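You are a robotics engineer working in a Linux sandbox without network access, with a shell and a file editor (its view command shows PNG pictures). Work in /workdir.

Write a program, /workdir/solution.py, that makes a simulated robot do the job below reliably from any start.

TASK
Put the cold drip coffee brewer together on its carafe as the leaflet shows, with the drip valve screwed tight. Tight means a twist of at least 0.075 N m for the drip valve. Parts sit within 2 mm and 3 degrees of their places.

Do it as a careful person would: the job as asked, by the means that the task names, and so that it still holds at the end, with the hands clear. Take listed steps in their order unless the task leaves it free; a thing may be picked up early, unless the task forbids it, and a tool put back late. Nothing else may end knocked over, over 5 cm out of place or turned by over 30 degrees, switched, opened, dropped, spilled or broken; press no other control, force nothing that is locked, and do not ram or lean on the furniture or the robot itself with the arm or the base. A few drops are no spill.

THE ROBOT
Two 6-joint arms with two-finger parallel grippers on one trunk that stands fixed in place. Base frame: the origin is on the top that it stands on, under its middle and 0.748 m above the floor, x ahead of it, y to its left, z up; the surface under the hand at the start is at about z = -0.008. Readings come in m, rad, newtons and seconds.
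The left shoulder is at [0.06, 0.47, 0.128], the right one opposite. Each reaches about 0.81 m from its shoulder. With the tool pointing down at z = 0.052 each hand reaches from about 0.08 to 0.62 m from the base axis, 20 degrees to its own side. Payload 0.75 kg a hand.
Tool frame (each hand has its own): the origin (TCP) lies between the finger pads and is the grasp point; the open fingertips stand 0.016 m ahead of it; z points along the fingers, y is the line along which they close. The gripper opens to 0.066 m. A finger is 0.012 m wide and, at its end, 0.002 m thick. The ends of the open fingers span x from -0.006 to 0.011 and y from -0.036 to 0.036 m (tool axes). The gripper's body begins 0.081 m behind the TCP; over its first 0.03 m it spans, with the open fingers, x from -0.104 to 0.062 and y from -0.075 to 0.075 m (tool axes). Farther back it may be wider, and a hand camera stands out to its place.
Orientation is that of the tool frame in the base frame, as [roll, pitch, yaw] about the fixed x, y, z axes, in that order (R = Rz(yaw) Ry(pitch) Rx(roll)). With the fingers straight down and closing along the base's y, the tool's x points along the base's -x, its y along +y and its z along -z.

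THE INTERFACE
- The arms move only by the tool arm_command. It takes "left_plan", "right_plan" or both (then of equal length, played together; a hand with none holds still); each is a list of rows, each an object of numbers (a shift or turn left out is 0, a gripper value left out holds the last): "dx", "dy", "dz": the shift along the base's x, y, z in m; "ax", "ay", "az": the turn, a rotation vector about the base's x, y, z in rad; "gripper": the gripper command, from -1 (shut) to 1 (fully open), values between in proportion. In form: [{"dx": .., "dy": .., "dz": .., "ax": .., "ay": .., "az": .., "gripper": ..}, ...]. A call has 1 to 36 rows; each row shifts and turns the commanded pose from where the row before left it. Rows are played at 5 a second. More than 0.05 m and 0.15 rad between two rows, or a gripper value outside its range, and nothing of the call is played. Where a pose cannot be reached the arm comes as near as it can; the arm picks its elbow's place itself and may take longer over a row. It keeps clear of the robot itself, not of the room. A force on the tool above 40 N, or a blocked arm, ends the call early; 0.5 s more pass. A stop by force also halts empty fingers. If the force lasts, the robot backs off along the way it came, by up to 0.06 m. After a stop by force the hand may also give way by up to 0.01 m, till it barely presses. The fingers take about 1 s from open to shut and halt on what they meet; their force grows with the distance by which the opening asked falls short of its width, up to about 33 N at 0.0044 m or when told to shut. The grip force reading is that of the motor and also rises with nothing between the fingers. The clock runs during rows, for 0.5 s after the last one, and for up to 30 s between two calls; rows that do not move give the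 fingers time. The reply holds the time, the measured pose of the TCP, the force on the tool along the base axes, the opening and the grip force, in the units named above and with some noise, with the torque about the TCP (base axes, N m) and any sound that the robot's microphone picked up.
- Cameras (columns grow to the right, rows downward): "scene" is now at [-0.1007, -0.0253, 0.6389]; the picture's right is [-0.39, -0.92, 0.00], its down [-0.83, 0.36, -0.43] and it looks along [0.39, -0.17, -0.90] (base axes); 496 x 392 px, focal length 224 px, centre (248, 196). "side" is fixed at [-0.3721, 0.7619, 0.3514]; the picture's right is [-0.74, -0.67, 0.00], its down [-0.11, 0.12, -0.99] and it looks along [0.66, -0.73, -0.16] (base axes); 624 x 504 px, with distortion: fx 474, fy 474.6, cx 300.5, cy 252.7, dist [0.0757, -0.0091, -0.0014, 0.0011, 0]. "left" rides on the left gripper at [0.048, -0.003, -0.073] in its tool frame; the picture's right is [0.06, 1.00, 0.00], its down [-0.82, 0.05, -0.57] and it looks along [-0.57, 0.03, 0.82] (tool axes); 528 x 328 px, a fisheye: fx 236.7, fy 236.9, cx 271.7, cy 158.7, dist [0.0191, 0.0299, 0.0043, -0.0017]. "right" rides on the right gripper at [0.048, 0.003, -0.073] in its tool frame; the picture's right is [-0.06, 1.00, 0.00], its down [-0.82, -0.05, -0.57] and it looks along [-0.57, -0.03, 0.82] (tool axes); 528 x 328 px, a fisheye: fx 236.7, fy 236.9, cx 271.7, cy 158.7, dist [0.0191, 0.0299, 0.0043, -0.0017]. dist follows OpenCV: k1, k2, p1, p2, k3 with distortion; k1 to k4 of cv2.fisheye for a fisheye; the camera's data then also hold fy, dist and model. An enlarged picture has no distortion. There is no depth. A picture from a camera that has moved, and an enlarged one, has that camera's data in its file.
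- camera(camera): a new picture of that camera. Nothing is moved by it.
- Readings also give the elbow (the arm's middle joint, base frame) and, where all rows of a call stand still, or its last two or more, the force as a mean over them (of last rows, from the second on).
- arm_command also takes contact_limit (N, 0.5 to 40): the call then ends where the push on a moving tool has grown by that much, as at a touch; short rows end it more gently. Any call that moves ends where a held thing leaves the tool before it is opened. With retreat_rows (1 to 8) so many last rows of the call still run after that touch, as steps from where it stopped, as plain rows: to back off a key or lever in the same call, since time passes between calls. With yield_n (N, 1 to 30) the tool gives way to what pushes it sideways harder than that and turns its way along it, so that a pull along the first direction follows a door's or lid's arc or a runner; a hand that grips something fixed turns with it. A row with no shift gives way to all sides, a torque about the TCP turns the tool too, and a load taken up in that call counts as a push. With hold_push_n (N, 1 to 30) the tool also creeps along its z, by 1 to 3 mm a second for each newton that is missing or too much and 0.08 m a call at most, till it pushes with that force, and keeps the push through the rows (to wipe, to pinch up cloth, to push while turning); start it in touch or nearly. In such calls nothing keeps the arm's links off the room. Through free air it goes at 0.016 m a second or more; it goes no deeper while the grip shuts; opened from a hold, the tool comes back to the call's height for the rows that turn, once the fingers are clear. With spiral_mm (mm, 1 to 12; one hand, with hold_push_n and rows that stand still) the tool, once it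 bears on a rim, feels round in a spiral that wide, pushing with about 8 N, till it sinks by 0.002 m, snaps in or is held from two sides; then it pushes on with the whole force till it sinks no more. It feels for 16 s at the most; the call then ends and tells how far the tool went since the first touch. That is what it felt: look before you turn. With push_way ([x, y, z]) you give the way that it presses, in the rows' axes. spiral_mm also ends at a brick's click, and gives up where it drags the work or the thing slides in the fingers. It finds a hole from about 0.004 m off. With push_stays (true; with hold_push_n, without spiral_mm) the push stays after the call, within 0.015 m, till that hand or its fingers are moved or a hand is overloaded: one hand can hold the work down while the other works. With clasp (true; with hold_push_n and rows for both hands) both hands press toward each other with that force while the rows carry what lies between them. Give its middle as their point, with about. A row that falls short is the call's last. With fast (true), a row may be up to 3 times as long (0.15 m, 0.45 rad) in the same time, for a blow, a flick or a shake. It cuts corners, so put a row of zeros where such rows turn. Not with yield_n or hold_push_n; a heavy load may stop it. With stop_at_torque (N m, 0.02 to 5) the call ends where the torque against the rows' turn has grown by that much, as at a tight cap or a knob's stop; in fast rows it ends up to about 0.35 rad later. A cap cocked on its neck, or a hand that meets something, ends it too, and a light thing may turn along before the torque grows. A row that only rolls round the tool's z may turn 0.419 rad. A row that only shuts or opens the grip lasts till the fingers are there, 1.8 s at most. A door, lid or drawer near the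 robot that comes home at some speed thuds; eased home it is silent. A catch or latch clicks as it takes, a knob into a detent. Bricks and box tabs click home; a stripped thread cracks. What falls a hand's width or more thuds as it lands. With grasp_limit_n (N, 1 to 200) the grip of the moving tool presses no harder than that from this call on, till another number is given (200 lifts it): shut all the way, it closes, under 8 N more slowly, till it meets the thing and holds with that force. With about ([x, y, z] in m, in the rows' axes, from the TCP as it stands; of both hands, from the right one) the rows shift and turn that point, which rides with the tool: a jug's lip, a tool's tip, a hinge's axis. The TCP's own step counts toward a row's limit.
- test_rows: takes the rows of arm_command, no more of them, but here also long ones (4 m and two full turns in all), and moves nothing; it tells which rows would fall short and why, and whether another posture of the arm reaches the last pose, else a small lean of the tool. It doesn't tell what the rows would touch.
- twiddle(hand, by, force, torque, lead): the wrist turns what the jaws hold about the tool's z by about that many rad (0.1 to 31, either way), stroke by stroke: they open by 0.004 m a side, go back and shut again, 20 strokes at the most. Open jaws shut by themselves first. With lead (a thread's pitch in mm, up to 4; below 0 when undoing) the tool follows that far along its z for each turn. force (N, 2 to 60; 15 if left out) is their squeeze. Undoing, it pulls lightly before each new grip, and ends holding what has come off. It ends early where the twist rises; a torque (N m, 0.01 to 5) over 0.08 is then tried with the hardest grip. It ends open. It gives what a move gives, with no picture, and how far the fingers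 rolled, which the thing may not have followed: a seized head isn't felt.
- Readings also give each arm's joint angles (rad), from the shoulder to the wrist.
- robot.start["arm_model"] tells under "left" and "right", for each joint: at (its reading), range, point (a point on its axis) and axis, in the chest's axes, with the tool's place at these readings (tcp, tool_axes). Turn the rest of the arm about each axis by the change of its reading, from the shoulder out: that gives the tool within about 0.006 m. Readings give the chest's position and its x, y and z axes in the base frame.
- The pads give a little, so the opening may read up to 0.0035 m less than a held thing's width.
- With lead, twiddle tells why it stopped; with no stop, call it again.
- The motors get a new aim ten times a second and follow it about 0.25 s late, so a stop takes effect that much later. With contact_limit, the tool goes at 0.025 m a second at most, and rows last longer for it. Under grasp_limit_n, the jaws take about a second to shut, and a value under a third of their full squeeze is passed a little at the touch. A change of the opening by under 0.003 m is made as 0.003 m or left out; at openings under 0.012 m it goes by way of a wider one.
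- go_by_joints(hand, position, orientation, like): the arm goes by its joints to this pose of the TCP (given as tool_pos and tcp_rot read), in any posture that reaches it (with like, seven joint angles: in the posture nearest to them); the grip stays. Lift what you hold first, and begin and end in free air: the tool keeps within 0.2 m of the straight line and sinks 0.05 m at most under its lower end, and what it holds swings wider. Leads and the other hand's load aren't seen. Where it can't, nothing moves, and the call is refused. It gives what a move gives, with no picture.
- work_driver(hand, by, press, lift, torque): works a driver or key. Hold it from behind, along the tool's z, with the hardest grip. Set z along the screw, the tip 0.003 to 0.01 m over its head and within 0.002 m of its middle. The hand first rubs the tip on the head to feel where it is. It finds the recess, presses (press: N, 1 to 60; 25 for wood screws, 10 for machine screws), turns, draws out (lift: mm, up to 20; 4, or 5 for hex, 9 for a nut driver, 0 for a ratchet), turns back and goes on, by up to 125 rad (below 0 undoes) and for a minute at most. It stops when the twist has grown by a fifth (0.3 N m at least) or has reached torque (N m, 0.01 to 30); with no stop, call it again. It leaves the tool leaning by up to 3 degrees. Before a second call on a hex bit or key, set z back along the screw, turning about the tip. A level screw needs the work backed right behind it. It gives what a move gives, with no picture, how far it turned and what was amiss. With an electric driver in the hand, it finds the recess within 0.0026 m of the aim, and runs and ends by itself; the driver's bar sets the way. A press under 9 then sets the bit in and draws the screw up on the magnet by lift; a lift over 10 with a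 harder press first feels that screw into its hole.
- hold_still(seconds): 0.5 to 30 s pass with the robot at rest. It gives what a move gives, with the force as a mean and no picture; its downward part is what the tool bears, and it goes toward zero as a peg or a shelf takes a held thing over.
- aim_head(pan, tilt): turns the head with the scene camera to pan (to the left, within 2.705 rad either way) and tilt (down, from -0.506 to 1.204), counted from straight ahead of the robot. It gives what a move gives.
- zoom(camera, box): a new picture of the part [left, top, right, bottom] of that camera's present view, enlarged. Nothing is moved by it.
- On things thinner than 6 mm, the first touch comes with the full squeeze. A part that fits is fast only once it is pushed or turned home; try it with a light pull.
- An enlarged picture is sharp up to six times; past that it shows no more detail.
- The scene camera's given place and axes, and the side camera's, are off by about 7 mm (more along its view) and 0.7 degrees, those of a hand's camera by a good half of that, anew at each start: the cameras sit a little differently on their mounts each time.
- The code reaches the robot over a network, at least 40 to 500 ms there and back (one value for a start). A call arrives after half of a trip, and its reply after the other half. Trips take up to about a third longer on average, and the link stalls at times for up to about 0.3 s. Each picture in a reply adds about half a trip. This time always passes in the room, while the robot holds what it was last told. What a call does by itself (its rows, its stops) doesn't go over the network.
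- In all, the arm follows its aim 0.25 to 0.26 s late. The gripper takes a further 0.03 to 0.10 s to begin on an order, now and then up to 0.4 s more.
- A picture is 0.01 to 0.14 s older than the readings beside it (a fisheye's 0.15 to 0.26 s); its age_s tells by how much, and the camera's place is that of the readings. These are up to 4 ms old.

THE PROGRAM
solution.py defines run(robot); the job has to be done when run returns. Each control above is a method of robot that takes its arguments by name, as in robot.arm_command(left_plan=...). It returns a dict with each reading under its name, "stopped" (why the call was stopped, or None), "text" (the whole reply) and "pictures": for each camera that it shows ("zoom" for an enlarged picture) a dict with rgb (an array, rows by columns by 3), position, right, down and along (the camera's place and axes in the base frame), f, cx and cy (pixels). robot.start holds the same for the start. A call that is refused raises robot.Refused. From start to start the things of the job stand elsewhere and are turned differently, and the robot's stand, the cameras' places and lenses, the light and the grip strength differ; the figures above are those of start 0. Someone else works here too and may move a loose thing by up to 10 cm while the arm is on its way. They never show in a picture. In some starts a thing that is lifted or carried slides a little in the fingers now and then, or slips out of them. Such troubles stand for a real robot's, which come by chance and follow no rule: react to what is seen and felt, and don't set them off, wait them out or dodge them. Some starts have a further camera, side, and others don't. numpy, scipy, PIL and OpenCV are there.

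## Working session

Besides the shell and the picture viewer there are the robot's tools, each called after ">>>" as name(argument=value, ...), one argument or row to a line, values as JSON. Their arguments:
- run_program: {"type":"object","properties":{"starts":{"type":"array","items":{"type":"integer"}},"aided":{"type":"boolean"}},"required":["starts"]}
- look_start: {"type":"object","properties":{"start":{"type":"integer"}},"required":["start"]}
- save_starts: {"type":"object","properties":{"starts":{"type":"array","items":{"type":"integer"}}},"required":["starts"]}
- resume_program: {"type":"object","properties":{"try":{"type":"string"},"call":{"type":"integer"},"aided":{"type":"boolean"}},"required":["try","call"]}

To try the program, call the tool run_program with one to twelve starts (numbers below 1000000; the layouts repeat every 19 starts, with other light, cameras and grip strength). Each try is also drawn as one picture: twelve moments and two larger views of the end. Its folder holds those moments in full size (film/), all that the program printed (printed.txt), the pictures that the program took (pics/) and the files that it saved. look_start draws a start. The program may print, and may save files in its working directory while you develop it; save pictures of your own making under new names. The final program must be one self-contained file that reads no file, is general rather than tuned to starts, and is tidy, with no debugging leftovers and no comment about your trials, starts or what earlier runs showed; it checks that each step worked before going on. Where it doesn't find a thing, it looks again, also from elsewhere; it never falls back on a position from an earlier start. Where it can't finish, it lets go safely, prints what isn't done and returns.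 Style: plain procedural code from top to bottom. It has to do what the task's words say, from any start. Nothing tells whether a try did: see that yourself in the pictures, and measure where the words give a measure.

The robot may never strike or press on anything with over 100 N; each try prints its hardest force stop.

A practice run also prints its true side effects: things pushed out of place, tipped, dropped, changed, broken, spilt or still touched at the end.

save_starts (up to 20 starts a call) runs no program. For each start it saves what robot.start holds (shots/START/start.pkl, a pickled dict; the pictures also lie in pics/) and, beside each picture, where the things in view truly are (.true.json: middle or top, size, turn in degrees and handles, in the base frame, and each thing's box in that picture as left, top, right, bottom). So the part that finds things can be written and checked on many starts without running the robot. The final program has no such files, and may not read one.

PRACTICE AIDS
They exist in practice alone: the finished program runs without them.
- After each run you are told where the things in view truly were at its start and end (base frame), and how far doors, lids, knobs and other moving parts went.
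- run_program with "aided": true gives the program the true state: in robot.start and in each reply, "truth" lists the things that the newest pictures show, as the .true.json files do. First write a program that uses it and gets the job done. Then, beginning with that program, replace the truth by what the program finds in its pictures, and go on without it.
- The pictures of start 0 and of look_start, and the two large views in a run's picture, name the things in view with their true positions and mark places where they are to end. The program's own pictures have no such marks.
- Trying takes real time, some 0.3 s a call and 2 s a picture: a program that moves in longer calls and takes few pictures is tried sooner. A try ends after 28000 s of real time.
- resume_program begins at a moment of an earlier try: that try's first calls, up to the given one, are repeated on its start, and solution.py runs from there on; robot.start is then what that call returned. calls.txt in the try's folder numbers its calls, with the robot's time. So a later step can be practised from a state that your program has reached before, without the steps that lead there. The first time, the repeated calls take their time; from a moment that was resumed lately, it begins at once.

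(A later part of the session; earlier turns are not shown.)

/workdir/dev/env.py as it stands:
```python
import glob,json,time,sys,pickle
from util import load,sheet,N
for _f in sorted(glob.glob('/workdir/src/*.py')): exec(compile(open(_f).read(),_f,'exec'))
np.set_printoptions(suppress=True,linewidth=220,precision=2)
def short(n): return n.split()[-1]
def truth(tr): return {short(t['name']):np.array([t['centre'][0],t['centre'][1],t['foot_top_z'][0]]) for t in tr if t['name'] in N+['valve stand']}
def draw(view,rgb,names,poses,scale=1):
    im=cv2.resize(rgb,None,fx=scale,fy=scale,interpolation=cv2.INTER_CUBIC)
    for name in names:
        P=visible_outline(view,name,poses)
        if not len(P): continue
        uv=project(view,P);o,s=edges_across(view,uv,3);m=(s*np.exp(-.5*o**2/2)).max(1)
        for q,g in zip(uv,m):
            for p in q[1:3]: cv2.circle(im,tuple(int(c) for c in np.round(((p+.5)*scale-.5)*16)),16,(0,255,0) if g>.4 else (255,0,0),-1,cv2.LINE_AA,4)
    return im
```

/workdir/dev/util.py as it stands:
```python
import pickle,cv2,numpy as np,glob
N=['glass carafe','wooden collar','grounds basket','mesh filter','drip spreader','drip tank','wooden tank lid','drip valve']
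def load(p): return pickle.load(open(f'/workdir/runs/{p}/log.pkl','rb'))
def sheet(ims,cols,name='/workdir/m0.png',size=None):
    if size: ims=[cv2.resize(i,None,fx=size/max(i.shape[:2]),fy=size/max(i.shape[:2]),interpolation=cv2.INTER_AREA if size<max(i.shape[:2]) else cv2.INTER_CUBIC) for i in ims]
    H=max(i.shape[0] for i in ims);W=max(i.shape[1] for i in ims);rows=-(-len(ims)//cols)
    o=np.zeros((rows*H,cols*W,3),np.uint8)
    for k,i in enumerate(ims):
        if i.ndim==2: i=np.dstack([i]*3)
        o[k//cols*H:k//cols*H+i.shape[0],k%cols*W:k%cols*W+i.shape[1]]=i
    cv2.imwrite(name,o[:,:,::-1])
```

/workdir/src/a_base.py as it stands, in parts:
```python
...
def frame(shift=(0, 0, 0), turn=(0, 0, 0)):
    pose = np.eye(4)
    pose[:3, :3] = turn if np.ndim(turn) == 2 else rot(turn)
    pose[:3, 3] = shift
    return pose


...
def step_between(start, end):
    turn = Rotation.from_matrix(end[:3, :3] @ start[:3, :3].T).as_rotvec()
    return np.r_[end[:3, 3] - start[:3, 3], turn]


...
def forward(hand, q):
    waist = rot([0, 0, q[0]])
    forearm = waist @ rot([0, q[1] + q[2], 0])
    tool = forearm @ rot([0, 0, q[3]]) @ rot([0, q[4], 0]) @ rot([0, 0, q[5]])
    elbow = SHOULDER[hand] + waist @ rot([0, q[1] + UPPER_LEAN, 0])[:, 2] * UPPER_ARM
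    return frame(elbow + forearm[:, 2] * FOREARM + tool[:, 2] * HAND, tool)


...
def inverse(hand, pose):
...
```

```bash
cd /workdir/dev && cat > k1.py <<'EOF'
from env import *
def jac(h,q): return np.array([step_between(forward(h,q),forward(h,q+e*1e-6))*1e6 for e in np.eye(6)]).T
def drives(run,h):
    out=[]
    for n,k,o,t in load(run):
        if n=='arm_command': last=o
        if n=='drive' and k['hand']==h: out.append((k['q0'],k['goal'],k['q'],k['order'],k['way'],jac(h,k['q']).T@np.r_[last[h+'_wrist_force'],last[h+'_wrist_torque']],[k['call'],k['free'],0,0,0,0]))
    return np.array(out).transpose(1,0,2)
if __name__=='__main__':
  for run in ('011_start0','012_start1'):
    q0,g,q,o,way,tau,c=drives(run,'right');lag=o-q
    a=q[:,1]+.196;b=q[:,1]+q[:,2];r=.306*np.sin(a)+.3*np.sin(b)
    for j in range(6):
        X=np.c_[lag[:,j],np.ones(len(q)),r-.4];k=np.linalg.lstsq(X,tau[:,j],rcond=None)[0];t=''
        for sg in(1,-1):
          for lo,hi in((.002,.03),(.03,9)):
            m=((q-q0)[:,j]*sg>lo)&((q-q0)[:,j]*sg<hi)
            if m.sum()<4: t+='        -       ';continue
            Y=np.c_[np.ones(m.sum()),(r[m]-.4)*10];cc=np.linalg.lstsq(Y,lag[m,j]*1000,rcond=None)[0]
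            t+=' %5.1f%+.1f~%.1f |'%(cc[0],cc[1],np.median(abs(Y@cc-lag[m,j]*1000))*1.48)
        print(j,'K %.0f'%-k[0],k[1:],'~%.2f'%np.std(X@k-tau[:,j]),t)
  p0=None
  for i,(n,k,o,t) in enumerate([l for l in load('015_start1') if l[0] not in('obs','drive','resume')]):
    if n=='arm_command' and i+373>385 and (i+373<403 or i%3==0):
        P=frame(o['right_tool_pos'],Rotation.from_euler('xyz',o['right_tcp_rot']).as_matrix());q=inverse('right',P)
        if p0 is None: p0,q0=P,q
        print(i+373,(P-p0)[:3,3]*1000,((q-q0)*1000).round())
EOF
python k1.py
```

```text
0 K 9 [-0.07 -0.62] ~0.23   -2.5-1.7~3.0 |  -2.1-3.6~3.3 |  -3.4-1.2~2.3 |   0.8+0.3~5.5 |
1 K 63 [-0.55 -4.81] ~0.90   10.8-6.9~4.0 |   9.6-8.2~1.8 | -23.8-12.8~2.3 | -21.0-7.7~4.0 |
2 K 177 [-1.46  0.58] ~1.47   -3.5-2.2~3.6 |  -2.5-3.4~3.0 |  -7.6+1.2~2.1 |  -9.0-0.8~9.4 |
3 K 4 [-0.   -0.02] ~0.14    7.8+4.8~3.4 |        -          5.9+4.1~2.5 |        -       
4 K 3 [0.04 1.49] ~0.99   -9.4-1.2~2.4 |  -3.5-0.2~2.6 |  -7.5+1.5~4.7 |  -7.8+0.8~5.8 |
5 K 1 [-0.01 -0.04] ~0.03   -4.1-4.0~5.2 |  -2.3-5.3~4.8 |  -6.9-5.0~4.6 |   2.8+0.7~4.4 |
0 K 19 [ 0.03 -0.51] ~0.30   -0.1-5.5~3.8 |   1.0-1.0~8.3 |  -4.0-4.5~4.1 |  -1.9-1.3~2.7 |
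1 K 56 [-1.2  -3.86] ~1.35    1.9-2.9~9.0 |  -1.1-3.1~12.2 | -40.8-11.8~6.5 | -29.6-10.9~10.1 |
2 K 94 [-0.26  2.24] ~2.28   11.1+1.6~10.4 |  10.4+0.1~16.7 |   0.5-2.1~17.2 |   0.0+1.6~12.2 |
3 K 0 [ 0.04 -0.18] ~0.18   -0.6+4.5~6.6 |        -         -5.7+2.0~7.9 |        -       
4 K -15 [0.02 0.03] ~1.35  -11.7+3.6~14.2 | -13.9-2.2~15.4 | -19.5-0.4~14.1 | -14.3-0.6~20.9 |
5 K 1 [ 0.01 -0.09] ~0.04    3.5-4.7~6.9 |  -3.0-4.7~9.3 |   0.6-2.7~8.9 |   1.9+1.0~5.0 |
386 [0. 0. 0.] [0. 0. 0. 0. 0. 0.]
387 [ 0.2  0.1 -0.4] [ 0.  2. -0. -1.  0. -5.]
388 [ 1.4  1.1 -0.6] [  0.  -0.   2.  -1. -11.  -5.]
389 [ 1.7  1.9 -1.9] [   6.  -13.   20.   -7.  -39. 2741.]
390 [ 0.7  0.7 -2.2] [   9.   -6.   14.  -15.  -22. 5492.]
391 [ 0.2  0.2 -1.8] [   8.    2.    4.  -13.   -4. 5495.]
392 [ 0.  -0.2 -1.9] [   8.    1.    5.  -13.   -5. 5494.]
393 [-0.1  0.  -0.3] [-0.  1.  0.  0.  0. 24.]
395 [ 1.5  0.8 -0.3] [ -0.   2.  -2.  -1.  -5. -10.]
396 [ 2.   1.3 -0.8] [ -1.   6.  -4.  -0.  -5. -10.]
397 [ 3.2  2.5 -1.2] [ -0.   4.  -0.  -0. -18.  -9.]
398 [ 3.4  3.4 -1.5] [  -3.  -11.   17.    6.  -46. 1983.]
399 [ 3.3  3.  -2.2] [   8.  -12.   20.  -11.  -49. 3490.]
400 [ 2.1  1.7 -2.3] [  11.  -12.   20.  -18.  -40. 4495.]
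401 [ 1.2  2.3 -2.5] [  12.  -10.   19.  -15.  -36. 4994.]
402 [ 1.6  3.3 -2.7] [  10.   -5.   14.   -9.  -33. 5491.]
403 [ 1.4  2.9 -2. ] [  10.    2.    4.  -10.  -17. 5495.]
409 [ 1.5  4.2 -0.9] [  6.   6.  -4.   2. -12. -16.]
412 [ 3.5  5.6 -1.7] [  4.  -7.  13.   4. -49. 568.]
415 [ 2.5  5.9 -2.1] [   3.  -13.   21.   10.  -56. 1471.]
418 [ 3.   6.8 -2.9] [   3.  -19.   30.   11.  -73. 2375.]
421 [ 3.7  5.4 -3.2] [  11.  -22.   34.  -10.  -77. 3280.]
424 [ 2.   4.  -1.8] [  13.  -11.   17.  -13.  -44. 3590.]
```

```bash
cd /workdir && wc -l src/*.py dev/*.py dev/*.sh && cat src/a_base.py
```

```text
  260 src/a_base.py
  252 src/b_vision.py
  161 src/c_motion.py
   86 src/d_survey.py
  122 src/e_skills.py
   85 src/f_job.py
   24 dev/e.py
   12 dev/ed.py
   15 dev/env.py
   61 dev/fing.py
   27 dev/k1.py
   25 dev/kin.py
   20 dev/lag.py
   17 dev/lag2.py
    9 dev/r1.py
   44 dev/refine.py
   12 dev/s1.py
   20 dev/sh.py
   25 dev/t1.py
   10 dev/t2.py
    7 dev/t3.py
   19 dev/t4.py
   38 dev/t5.py
   31 dev/t6.py
   14 dev/t7.py
   64 dev/tail.py
   10 dev/tail0.py
   11 dev/util.py
  152 dev/vis.py
   37 dev/x0.py
    5 dev/x1.py
    1 dev/b.sh
    1 dev/e.sh
 1677 total
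"""Puts the cold drip brewer together on its carafe and screws the drip valve tight.

Every part is a body of revolution, so it is found by fitting its outline to the edges in a picture.
One Kalman filter holds the places of the parts and the errors of the arms and cameras.
"""
from types import SimpleNamespace

import cv2
import numpy as np
from numpy.linalg import inv, norm, solve
from scipy.spatial.transform import Rotation

MM = 0.001
UP = np.array([0.0, 0.0, 1.0])

# ---------------------------------------------------------------- the parts (mm)

# Cross-sections as (radius, height). Solid ones hide what lies behind them, glass does not.
SOLID = {
    "collar": [[(24.15, 0), (30.4, 0), (32.2, 1.8), (32.2, 9), (41, 9), (41, 22), (40, 23), (32.85, 23),
                (31.65, 21.8), (31.65, 14), (25.15, 14), (24.15, 13), (24.15, 0)]],
    "lid": [[(3.8, 0), (25.9, 0), (27.3, 1.4), (27.3, 6.9), (31, 6.9), (31, 11.9), (30, 13), (12, 13),
             (12, 25), (11, 26), (5.5, 26), (3.8, 24), (3.8, 0)]],
    "basket": [[(0, 0), (21.4, 0), (23.35, 1.9), (23.35, 40), (27, 40), (27, 42.1), (23.35, 42.1),
                (23.35, 52), (21.25, 52), (20.3, 50.9), (20.3, 3), (0, 3)]],
    "tank": [[(4, 33.4), (7, 33.4), (7, 50.1), (5.65, 50.1), (4, 47.6), (4, 33.4)],
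             [(31.01, 2.2), (31.1, 2.2), (31.1, 12.1), (31.01, 12.1), (31.01, 2.2)]],
    "spreader": [[(0, 0), (18.5, 0), (19.7, 1.2), (19.7, 6), (24.5, 6), (24.5, 17), (21.4, 17), (21.4, 8),
                  (0, 8)]],
    "stand": [[(0, 0), (28, 0), (28, 12), (10.95, 12), (10.95, 45), (0, 45)]],
    "valve": [[(0, 0), (2, 0), (3, 2), (3, 85), (9, 85), (10.55, 85.7), (11, 87), (11, 101.2),
               (10.35, 102.3), (8.9, 103), (0, 103)]],
    "filter": [[(0, 0), (18.5, 0), (19.6, 0.9), (19.6, 2.9), (1.95, 2.9), (1.95, 28.5), (6, 29), (6.5, 29.8),
                (6.5, 38.6), (6.2, 39.5), (5, 40), (0, 40)]],
    "carafe": [],
}
GLASS = {
    "carafe": [[(0, 0), (38, 0), (43, 5.6), (43, 51.2), (36, 69), (36, 84.2), (34.5, 85), (33, 84.2),
                (33, 68.5), (39.9, 50.9), (39.9, 8.6), (0, 8.6)]],
    "tank": [[(31, 12.01), (31, 106), (27.85, 106)], [(31, 93.5)], [(31, 92)], [(27.85, 36.1)]],
}
# Corners (section, index) so gentle that they show only on the silhouette.
GENTLE = {
    "carafe": [(0, i) for i in (2, 3, 4, 8, 9)],
    "filter": [(0, i) for i in range(5, 11)],
    "valve": [(0, i) for i in range(4, 10)],
    "tank": [(0, 0), (2, 0)],
    "stand": [(0, 3)],
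    "basket": [(0, 4)],
}
SECTIONS = {name: [np.array(s) * MM for s in SOLID[name] + GLASS.get(name, [])] for name in SOLID}
RADIUS = {name: np.vstack(SECTIONS[name])[:, 0].max() for name in SOLID}
HEIGHT = {name: np.vstack(SECTIONS[name])[:, 1].max() for name in SOLID}

# The leaflet's steps: what each part sits on, and how high its foot lies above that part's foot.
STEPS = {
    "collar": ("carafe", 76), "basket": ("collar", -26), "filter": ("basket", 3), "spreader": ("basket", 46),
    "tank": ("collar", 14), "lid": ("tank", 99), "valve": ("tank", 50),
}
VALVE_IN_STAND = 3.7

# The share of a part's outline that has to lie on edges for the head's camera to be sure of it.
SURE = {"collar": 0.62, "lid": 0.66, "basket": 0.64, "tank": 0.6, "spreader": 0.74, "stand": 0.7, "valve": 0.75,
        "filter": 0.72, "carafe": 0.54}

# How a part is held: distance of the grip from its axis (a wall is pinched where the part is too wide),
# height of the fingertips, width between them, and how much wider they open to let go.
GRIPS = {
    "carafe": (34.5, 73, 3, 16), "collar": (36.3, 16, 9.4, 12), "basket": (0, 44.5, 46.7, 6),
    "filter": (0, 33, 13, 6), "spreader": (0, 9.5, 49, 12), "tank": (0, 90, 62, 4), "lid": (0, 17, 24, 14),
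    "valve": (0, 91, 22, 14),
}

# ---------------------------------------------------------------- the robot (m)

SHOULDER = {"left": np.array([0.06, 0.47, 0.1278]), "right": np.array([0.06, -0.47, 0.1278])}
UPPER_ARM, UPPER_LEAN, FOREARM, HAND = 0.3059, 0.1962, 0.3, 0.1998
WRIST_REACH = 0.582
JOINT_LOW = np.array([-2.9, -1.7, 0.1, -1.4, -1.7, -2.85])
JOINT_HIGH = np.array([2.9, 1.18, 3.0, 1.4, 2.13, 2.85])
FULL_GAP = 0.066
TIPS = np.array([0.004, 0.0, 0.016])    # the point between the fingertips, in the tool frame
HAND_VIEW = [150, 0, 390, 150]          # the part of a hand camera's view that shows the work


class GiveUp(Exception):
    """The job cannot be finished."""


    """A step did not work and has to be tried anew."""


# ---------------------------------------------------------------- frames and kinematics

def rot(vector):
    return cv2.Rodrigues(np.array(vector, float))[0]


def frame(shift=(0, 0, 0), turn=(0, 0, 0)):
    pose = np.eye(4)
    pose[:3, :3] = turn if np.ndim(turn) == 2 else rot(turn)
    pose[:3, 3] = shift
    return pose


def apply(pose, points):
    return points @ pose[:3, :3].T + pose[:3, 3]


def nudged(pose, step):
    """The pose shifted and turned about its own origin by six numbers."""
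    return frame(pose[:3, 3] + step[:3], rot(step[3:]) @ pose[:3, :3])


def step_between(start, end):
    turn = Rotation.from_matrix(end[:3, :3] @ start[:3, :3].T).as_rotvec()
    return np.r_[end[:3, 3] - start[:3, 3], turn]


def raised(pose, by):
    return frame(UP * by) @ pose


def tilt_of(pose):
    return np.arccos(np.clip(pose[2, 2], -1, 1))


def forward(hand, q):
    waist = rot([0, 0, q[0]])
    forearm = waist @ rot([0, q[1] + q[2], 0])
    tool = forearm @ rot([0, 0, q[3]]) @ rot([0, q[4], 0]) @ rot([0, 0, q[5]])
    elbow = SHOULDER[hand] + waist @ rot([0, q[1] + UPPER_LEAN, 0])[:, 2] * UPPER_ARM
    return frame(elbow + forearm[:, 2] * FOREARM + tool[:, 2] * HAND, tool)


def wrist_of(hand, pose):
    return pose[:3, 3] - pose[:3, 2] * HAND - SHOULDER[hand]


def inverse(hand, pose):
    wrist = wrist_of(hand, pose)
    waist = np.arctan2(wrist[1], wrist[0])
    bend = np.arccos(min(1, (wrist @ wrist - UPPER_ARM ** 2 - FOREARM ** 2) / (2 * UPPER_ARM * FOREARM)))
    upper = np.arctan2(norm(wrist[:2]), wrist[2])
    upper -= np.arctan2(FOREARM * np.sin(bend), UPPER_ARM + FOREARM * np.cos(bend))
    rest = (rot([0, 0, waist]) @ rot([0, upper + bend, 0])).T @ pose[:3, :3]
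    return np.array([waist, upper - UPPER_LEAN, bend + UPPER_LEAN, np.arctan2(rest[1, 2], rest[0, 2]),
                     tilt_of(rest), np.arctan2(rest[2, 1], -rest[2, 0])])


# ---------------------------------------------------------------- what the robot believes

def new_world(robot):
    """All that is known: the filter's state, what rests on what, and the last readings."""
    w = SimpleNamespace(robot=robot, slot={}, rests={}, arms={}, random=np.random.default_rng(0), overview=None)
    w.spread = {"table": [0.01], "scene": [0.008] * 3 + [0.014] * 3}
    for hand in SHOULDER:
        w.spread[hand, "joints"] = [0.04, 0.025, 0.025, 0.08, 0.04, 0.04]
        w.spread[hand, "sag"] = [0.01, 0.01]
        w.spread[hand, "base"] = [0.007] * 3 + [0.015, 0.015, 0]
        w.spread[hand, "tool"] = [0.003] * 3 + [0.005] * 3
        w.spread[hand, "wander"] = [0.0008] * 3 + [0.003] * 3
        w.spread[hand, "camera"] = [0.004] * 3 + [0.005] * 3
        arm = w.arms[hand] = SimpleNamespace(held=None, way=np.ones(6, int), looks=0)
        arm.lag = np.array([[-3, -22, -11, -3, -5, -2], [3, 6, 5, 3, 5, 2]]) * 0.001
    size = 0
    for key, spread in {**w.spread, **{name: [0] * 6 for name in SOLID}}.items():
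        w.slot[key] = slice(size, size + len(spread))
        size += len(spread)
    w.mean, w.cov = np.zeros(size), np.zeros((size, size))
    for key, spread in w.spread.items():
        loosen(w, key, spread)
    take_readings(w, robot.start)
    for hand, arm in w.arms.items():
        arm.order, arm.last_look = arm.q, arm.q
        arm.mount = inv(forward(hand, arm.q)) @ given_camera(robot.start["pictures"][hand])
    return w


def take_readings(w, reply):
    for hand, arm in w.arms.items():
        turn = Rotation.from_euler("xyz", reply[hand + "_tcp_rot"]).as_matrix()
        arm.q = inverse(hand, frame(reply[hand + "_tool_pos"], turn))
        arm.gap = reply[hand + "_finger_gap"]
        arm.twist = -turn[:, 2] @ reply[hand + "_wrist_torque"]


def given_camera(picture):
    axes = np.array([picture["right"], picture["down"], picture["along"]]).T
    return frame(picture["position"], Rotation.from_matrix(axes).as_matrix())


def loosen(w, key, spread, keep=1.0):
    """Keeps that share of what is known about an entry of the state, and adds new doubt to it."""
    slot = w.slot[key]
    w.mean[slot] *= keep
    w.cov[slot] *= keep
    w.cov[:, slot] *= keep
    w.cov[slot, slot] += np.diag(np.square(spread))


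def doubt(sideways, along, tilt):
    return [sideways * MM, sideways * MM, along * MM, tilt, tilt, 0]


def rest_on(w, name, parent, pose, spread):
    """From now on the part goes with its parent (table, part or hand), in whose frame it has this pose."""
    w.rests[name] = (parent, pose)
    loosen(w, name, spread, keep=0)


def true_tool(w, hand, q, state=None):
    """Where the tool really is when the motors read q."""
    state = w.mean if state is None else state
    joints, sag, base, tool, wander = (state[w.slot[hand, k]] for k in ("joints", "sag", "base", "tool", "wander"))
    forearm_load = 0.5 * np.sin(q[1] + q[2])
    q = q + joints + [0, sag[0] * (0.9 * np.sin(q[1] + UPPER_LEAN) + forearm_load), sag[1] * forearm_load, 0, 0, 0]
    stand = nudged(frame(SHOULDER[hand]), base) @ frame(-SHOULDER[hand])
    return nudged(stand @ forward(hand, q), wander) @ frame(tool[:3], tool[3:])


def joints_for(w, hand, pose):
    """What the motors must read for the tool really to be at this pose."""
    aim = pose
    for _ in range(5):
        q = inverse(hand, aim)
        aim = pose @ inv(true_tool(w, hand, q)) @ forward(hand, q)
    return inverse(hand, aim)


def pose_of(w, name, state=None):
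    """The pose of the table, a tool or a part in the base frame."""
    state = w.mean if state is None else state
    if name == "table":
        return frame(UP * state[w.slot["table"]])
    if name in w.arms:
        return true_tool(w, name, w.arms[name].q, state)
    parent, pose = w.rests[name]
    top = UP * HEIGHT[name]
    return pose_of(w, parent, state) @ pose @ nudged(frame(top), state[w.slot[name]]) @ frame(-top)


def camera_of(w, view, state=None):
    state = w.mean if state is None else state
    if view.camera == "scene":
        return view.given @ nudged(np.eye(4), state[w.slot["scene"]])
    mount = nudged(w.arms[view.camera].mount, state[w.slot[view.camera, "camera"]])
    return pose_of(w, view.camera, state) @ mount


def pile(w, name):
    """The part and all that rests on it."""
    return [name] + [above for child, (parent, _) in w.rests.items() if parent == name for above in pile(w, child)]


def on_table(w):
    return [name for name in SOLID if name in w.rests and w.rests[name][0] == "table"]
```

```bash
cd /workdir && cat src/b_vision.py
```

```text
# ---------------------------------------------------------------- outlines

def make_view(camera, picture, gap=None):
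    image = cv2.GaussianBlur(np.sqrt(picture["rgb"].astype(np.float32) + 10) * 22, (0, 0), 0.8)
    grey = image.mean(2, keepdims=True)
    return SimpleNamespace(camera=camera, given=given_camera(picture), image=grey + (image - grey) * 2.5, gap=gap,
                           f=picture["f"], centre=np.array([picture["cx"], picture["cy"]]) - 0.5,
                           clear=np.ones(image.shape[:2], np.uint8), maps={})


def project(view, points):
    return view.centre + view.f * points[..., :2] / np.maximum(points[..., 2:], 0.005)


def shares(count):
    """Evenly spaced numbers between 0 and 1, four for each of so many pieces."""
    return (np.arange(count * 4) + 0.5).reshape(count, 4) / (count * 4)


def around(radius, angle, height):
    return np.stack(np.broadcast_arrays(radius * np.cos(angle), radius * np.sin(angle), height), -1)


def part_outline(name, eye):
    """Short pieces of the part's rims and silhouette as seen from eye, and a point just outside each."""
    pieces, probes = [], []
    distance, bearing = norm(eye[:2]) + 1e-9, np.arctan2(eye[1], eye[0])
    for k, section in enumerate(SECTIONS[name]):
        sides = np.diff(section, axis=0)
        lengths = norm(sides, axis=1)
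        outward = np.c_[sides[:, 1], -sides[:, 0]] / lengths[:, None]
        closed = len(section) > 2 and np.array_equal(section[0], section[-1])
        for i, (r, z) in enumerate(section[:len(section) - closed]):
            if r == 0 or (i and lengths[i - 1] < 0.3 * MM):
                continue
            angles = bearing + 2 * np.pi * shares(int(np.clip(800 * r, 10, 28)))
            if (k, i) in GENTLE.get(name, []):
                sight = np.broadcast_arrays(distance * np.cos(angles.mean(1) - bearing) - r, eye[2] - z)
                angles = angles[((outward[[i - 1, i]] @ sight).prod(0) < 0) & (i > 0)]
            near = [outward[j] for j in (i - 1, i) if (j >= 0 or closed) and j < len(sides)]
            probe = section[i] + 0.05 * MM * sum(near)
            pieces.append(around(r, angles, z))
            probes.append(around(probe[0], angles.mean(1), probe[1]))
        for (r, z), side, length, (out, up) in zip(section, sides, lengths, outward):
            grazing = out * r + up * (z - eye[2])
            if abs(out) < 0.3 or length < 2.5 * MM or abs(grazing) > 0.98 * abs(out) * distance:
                continue
            along = shares(int(np.ceil(length / 0.0053)))
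            for angle in bearing + np.arccos(grazing / (out * distance)) * np.array([1, -1]):
                pieces.append(around(r + along * side[0], angle, z + along * side[1]))
                probes.append(pieces[-1].mean(1) + 0.1 * MM * around(out, angle, up))
    return np.concatenate(pieces), np.concatenate(probes)


def both_fingers(points, gap):
    """Points given in mm from a finger's pad, in the tool frame for either finger."""
    points = np.array(points) * MM + [0, gap / 2, 0]
    return [points, points * [1, -1, 1]]


def finger_outline(gap):
    edges = [((15.2, 15.5, -14), (9.1, 3, 16), 8), ((9.1, 0, 16), (-0.35, 0, 16), 4), ((-0.35, 0, 16), (-11.3, 3, -14), 8)]
    pieces = [a + np.subtract(b, a) * (0.08 + 0.84 * shares(count))[..., None] for a, b, count in edges]
    return np.concatenate(both_fingers(np.concatenate(pieces), gap))


def mask_fingers(w, view):
    tool = inv(camera_of(w, view)) @ pose_of(w, view.camera)
    wedge = [(x, y, 16) for x in (-0.4, 9.1) for y in (0, 3)] + [(x, y, -52) for x in (-25.5, 23) for y in (6.9, 31)]
    knuckle = [(x, y, z) for x, z in ((20, -36), (28.5, -42), (31, -50), (-25, -55)) for y in (6, 30)]
    for corners in both_fingers(wedge, view.gap) + both_fingers(knuckle, view.gap):
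        cv2.fillConvexPoly(view.clear, cv2.convexHull(project(view, apply(tool, corners)).astype(np.int32)), 0)
    view.clear = cv2.erode(view.clear, np.ones((9, 9)))


def hidden_by(name, eye, points):
    """Which of the points the part hides from the eye, all in the part's frame."""
    hidden, sight = np.zeros(len(points), bool), eye - points
    flat, level = points[:, :2], sight[:, :2]
    with np.errstate(all="ignore"):
        for section in SECTIONS[name][:len(SOLID[name])]:
            for (r0, z0), (r1, z1) in zip(section[:-1], section[1:]):
                if z0 == z1:
                    t = (z0 - points[:, 2]) / sight[:, 2]
                    r = norm(flat + t[:, None] * level, axis=1)
                    hidden |= (t > 0) & (t < 1) & ((r - r0) * (r - r1) < 0)
                    continue
                slope = (r1 - r0) / (z1 - z0)
                r, dr = r0 + slope * (points[:, 2] - z0), slope * sight[:, 2]
                a, b, c = (level ** 2).sum(1) - dr ** 2, (flat * level).sum(1) - r * dr, (flat ** 2).sum(1) - r ** 2
                t = (-b + np.sqrt(b * b - a * c) * [[1], [-1]]) / a
                z = points[:, 2] + t * sight[:, 2]
                hidden |= ((t > 0) & (t < 1) & ((z - z0) * (z - z1) < 0)).any(0)
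    return hidden


def visible_outline(view, name, poses):
    """The pieces of a thing's outline that the view shows, given all poses in the camera's frame."""
    if name in SHOULDER:
        return apply(poses[name], finger_outline(view.gap))
    pieces, probes = (apply(poses[name], points) for points in part_outline(name, inv(poses[name])[:3, 3]))
    pixels, size = project(view, pieces), np.array(view.clear.shape[::-1])
    shown = ((pixels > 3) & (pixels < size - 4)).all((1, 2)) & (norm(pixels[:, 0] - pixels[:, -1], axis=1) > 0.7)
    columns, rows = np.round(pixels[shown]).astype(int).T
    shown[shown] = view.clear[rows, columns].all(0)
    for other, pose in poses.items():
        if other in SOLID and shown.any():
            middle = apply(pose, UP * HEIGHT[other] / 2)
            passing = norm(np.cross(probes[shown], middle), axis=1) / norm(probes[shown], axis=1)
            if passing.min() < np.hypot(RADIUS[other], HEIGHT[other] / 2):
                back = inv(pose)
                shown[shown] = ~hidden_by(other, back[:3, 3], apply(back, probes[shown]))
    return pieces[shown]


# ---------------------------------------------------------------- fitting outlines to edges

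def normals_of(pixels):
    tangent = np.gradient(pixels, axis=1)
    tangent /= norm(tangent, axis=2, keepdims=True) + 1e-9
    return tangent[..., ::-1] * [1, -1]


def edge_map(view, shrink):
    """Strength and direction of the edges in the shrunken view, as vectors at twice their angle."""
    if shrink not in view.maps:
        small = cv2.resize(view.image, None, fx=1 / shrink, fy=1 / shrink, interpolation=cv2.INTER_AREA)
        small = cv2.GaussianBlur(small, (0, 0), 0.6)
        dx, dy = cv2.Sobel(small, -1, 1, 0) / 8, cv2.Sobel(small, -1, 0, 1) / 8
        xx, yy, xy = (dx * dx).sum(2), (dy * dy).sum(2), (dx * dy).sum(2)
        strongest = cv2.dilate(xx + yy, np.ones((3, 3))) + 25
        view.maps[shrink] = cv2.GaussianBlur(np.dstack([xx - yy, 2 * xy]) / strongest[..., None], (0, 0), 1)
    return view.maps[shrink]


def rough_scores(view, pieces, moves):
    """How well the pieces lie along edges of their own direction, after each of the moves."""
    shrink = max(1, round(view.f * MM / pieces[..., 2].mean()))
    nx, ny = normals_of(project(view, pieces[:, [0, 3]]))[:, 0].T
    at = (project(view, pieces.mean(1) + moves) + 0.5) / shrink - 0.5
    found = cv2.remap(edge_map(view, shrink), at.astype(np.float32), None, cv2.INTER_LINEAR)
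    return (found[..., 0] @ (nx * nx - ny * ny) + found[..., 1] @ (2 * nx * ny)) / len(pieces)


def edges_across(view, pixels, reach):
    """Offset and strength (0 to 1) of the edges that run beside each piece."""
    steps = np.arange(-reach - 1, reach + 1.01, 0.5)
    at = (pixels[:, :, None] + normals_of(pixels)[:, :, None] * steps[:, None]).reshape(-1, len(steps), 2)
    colours = cv2.remap(view.image, at.astype(np.float32), None, cv2.INTER_CUBIC, borderMode=cv2.BORDER_REPLICATE)
    colours = colours.reshape(len(pixels), 4, len(steps), 3).mean(1)
    slope = norm(colours[:, 2:] - colours[:, :-2], axis=2)
    before, here, after = slope[:, :-2], slope[:, 1:-1], slope[:, 2:]
    offset = steps[2:-2] + 0.25 * np.clip((before - after) / np.minimum(before + after - 2 * here, -1e-6), -1, 1)
    return offset, ((here > before) & (here >= after)) * here ** 2 / (here ** 2 + 16)


def outline_and_motion(view, names, poses):
    """The visible pieces of these things, and how their middles move with the things' six numbers each."""
    pieces, motion = [], []
    for i, name in enumerate(names):
        pieces.append(visible_outline(view, name, poses))
        lever = pieces[-1].mean(1) - poses[name][:3, 3]
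        motion.append(np.zeros((len(lever), 3, 6 * len(names))))
        motion[-1][:, :, 6 * i:6 * i + 3] = np.eye(3)
        motion[-1][:, :, 6 * i + 3:6 * i + 6] = np.cross(lever[:, None], np.eye(3))
    return np.concatenate(pieces), np.concatenate(motion)


def search(w, view, names, poses, prior):
    """The correction, drawn from the prior, that brings the outlines nearest to edges."""
    pieces, motion = outline_and_motion(view, names, poses)
    some = w.random.permutation(len(pieces))[:110]
    pieces, motion = pieces[some], motion[some]
    root = np.linalg.cholesky(prior)
    best = np.zeros((1, len(prior)))
    for count, scale in ((6000, 1.4), (60, 0.4), (40, 0.15)):
        trials = np.repeat(best, count, axis=0)
        trials += scale * w.random.standard_normal(trials.shape) @ root.T
        moves = (trials @ motion.reshape(-1, len(prior)).T).reshape(len(trials), -1, 3)
        best = trials[np.argsort(-rough_scores(view, pieces, moves))[:30]]
    return best[0]


def refine(view, names, poses, prior, change):
    """Draws the outlines onto the nearest edges. Gives the score, the correction and the edges' information."""
    widest = max(1.5, 1.5 * MM * view.f / max(poses[names[0]][2, 3], 0.1))
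    for width in [*np.geomspace(widest, 1, 5), 1, 1]:
        now = {**poses, **{name: nudged(poses[name], step) for name, step in zip(names, change.reshape(-1, 6))}}
        pieces, motion = outline_and_motion(view, names, now)
        if len(pieces) < 12:
            return 0.0, change, None
        pixels, middle = project(view, pieces), pieces.mean(1)
        across = normals_of(pixels).mean(1) * view.f / middle[:, 2:]
        flow = np.einsum("pi,pij->pj", np.c_[across, -(across * middle[:, :2]).sum(1) / middle[:, 2]], motion)
        offset, strength = edges_across(view, pixels, np.ceil(3 * width + 1))
        step = np.zeros(len(change))
        for _ in range(12):
            weight = strength * np.exp(-0.5 * ((offset - (flow @ step)[:, None]) / width) ** 2)
            trust = 1 / (weight.sum(1) + 0.3) / width ** 2
            information = flow.T @ (flow * (trust * weight.sum(1))[:, None])
            pull = flow.T @ (trust * (weight * offset).sum(1))
            step = solve(prior @ information + np.eye(len(step)), prior @ pull - change)
        change = change + step
    return weight.max(1).mean(), change, information


def poses_in(w, view, names, state=None):
    eye = inv(camera_of(w, view, state))
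    return {name: eye @ pose_of(w, name, state) for name in names}


def expectation(w, view, names, state):
    """The things' poses in the camera's frame, their derivative by the state, and their covariance."""
    poses = np.array(list(poses_in(w, view, names, state).values()))
    slope = np.zeros((6 * len(names), len(state)))
    for i in np.flatnonzero(np.diag(w.cov)):
        other = state.copy()
        other[i] += 1e-6
        moved = np.array(list(poses_in(w, view, names, other).values()))
        turn = moved[:, :3, :3] @ poses[:, :3, :3].transpose(0, 2, 1)
        slope[:, i] = np.c_[(moved - poses)[:, :3, 3], turn[:, [2, 0, 1], [1, 2, 0]]].ravel() * 1e6
    prior = slope @ w.cov @ slope.T
    for i, place in enumerate(poses[:, :3, 3]):
        prior[6 * i:6 * i + 3, 6 * i:6 * i + 3] += np.outer(place, place) * 0.003 ** 2 + np.eye(3) * 0.0001 ** 2
        prior[6 * i + 3:6 * i + 6, 6 * i + 3:6 * i + 6] += np.eye(3) * 0.004 ** 2
    return poses, slope, prior


def observe(w, view, names, enough=0.5):
    """Fits these things in the view and learns from it if they match.

    Gives the share of their outline that lies on edges, or None if too little of it can be seen.
    """
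    poses = poses_in(w, view, [*w.rests, *names])
    if sum(len(visible_outline(view, name, poses)) for name in names) < 25:
        return None
    prior = expectation(w, view, names, w.mean)[2]
    starts = [np.zeros(len(prior)), search(w, view, names, poses, prior)]
    score, change, information = max((refine(view, names, poses, prior, s) for s in starts), key=lambda fit: fit[0])
    if score >= enough:
        fitted = [nudged(poses[name], step) for name, step in zip(names, change.reshape(-1, 6))]
        pull, state = solve(prior, change), w.mean
        for _ in range(3):
            expected, slope, prior = expectation(w, view, names, state)
            miss = np.concatenate([step_between(a, b) for a, b in zip(expected, fitted)]) + slope @ (state - w.mean)
            gain = w.cov @ slope.T @ inv(np.eye(len(prior)) + information @ prior)
            state = w.mean + gain @ (information @ miss + pull)
        cov = w.cov - gain @ information @ slope @ w.cov
        w.mean, w.cov = state, (cov + cov.T) / 2
    return score
```

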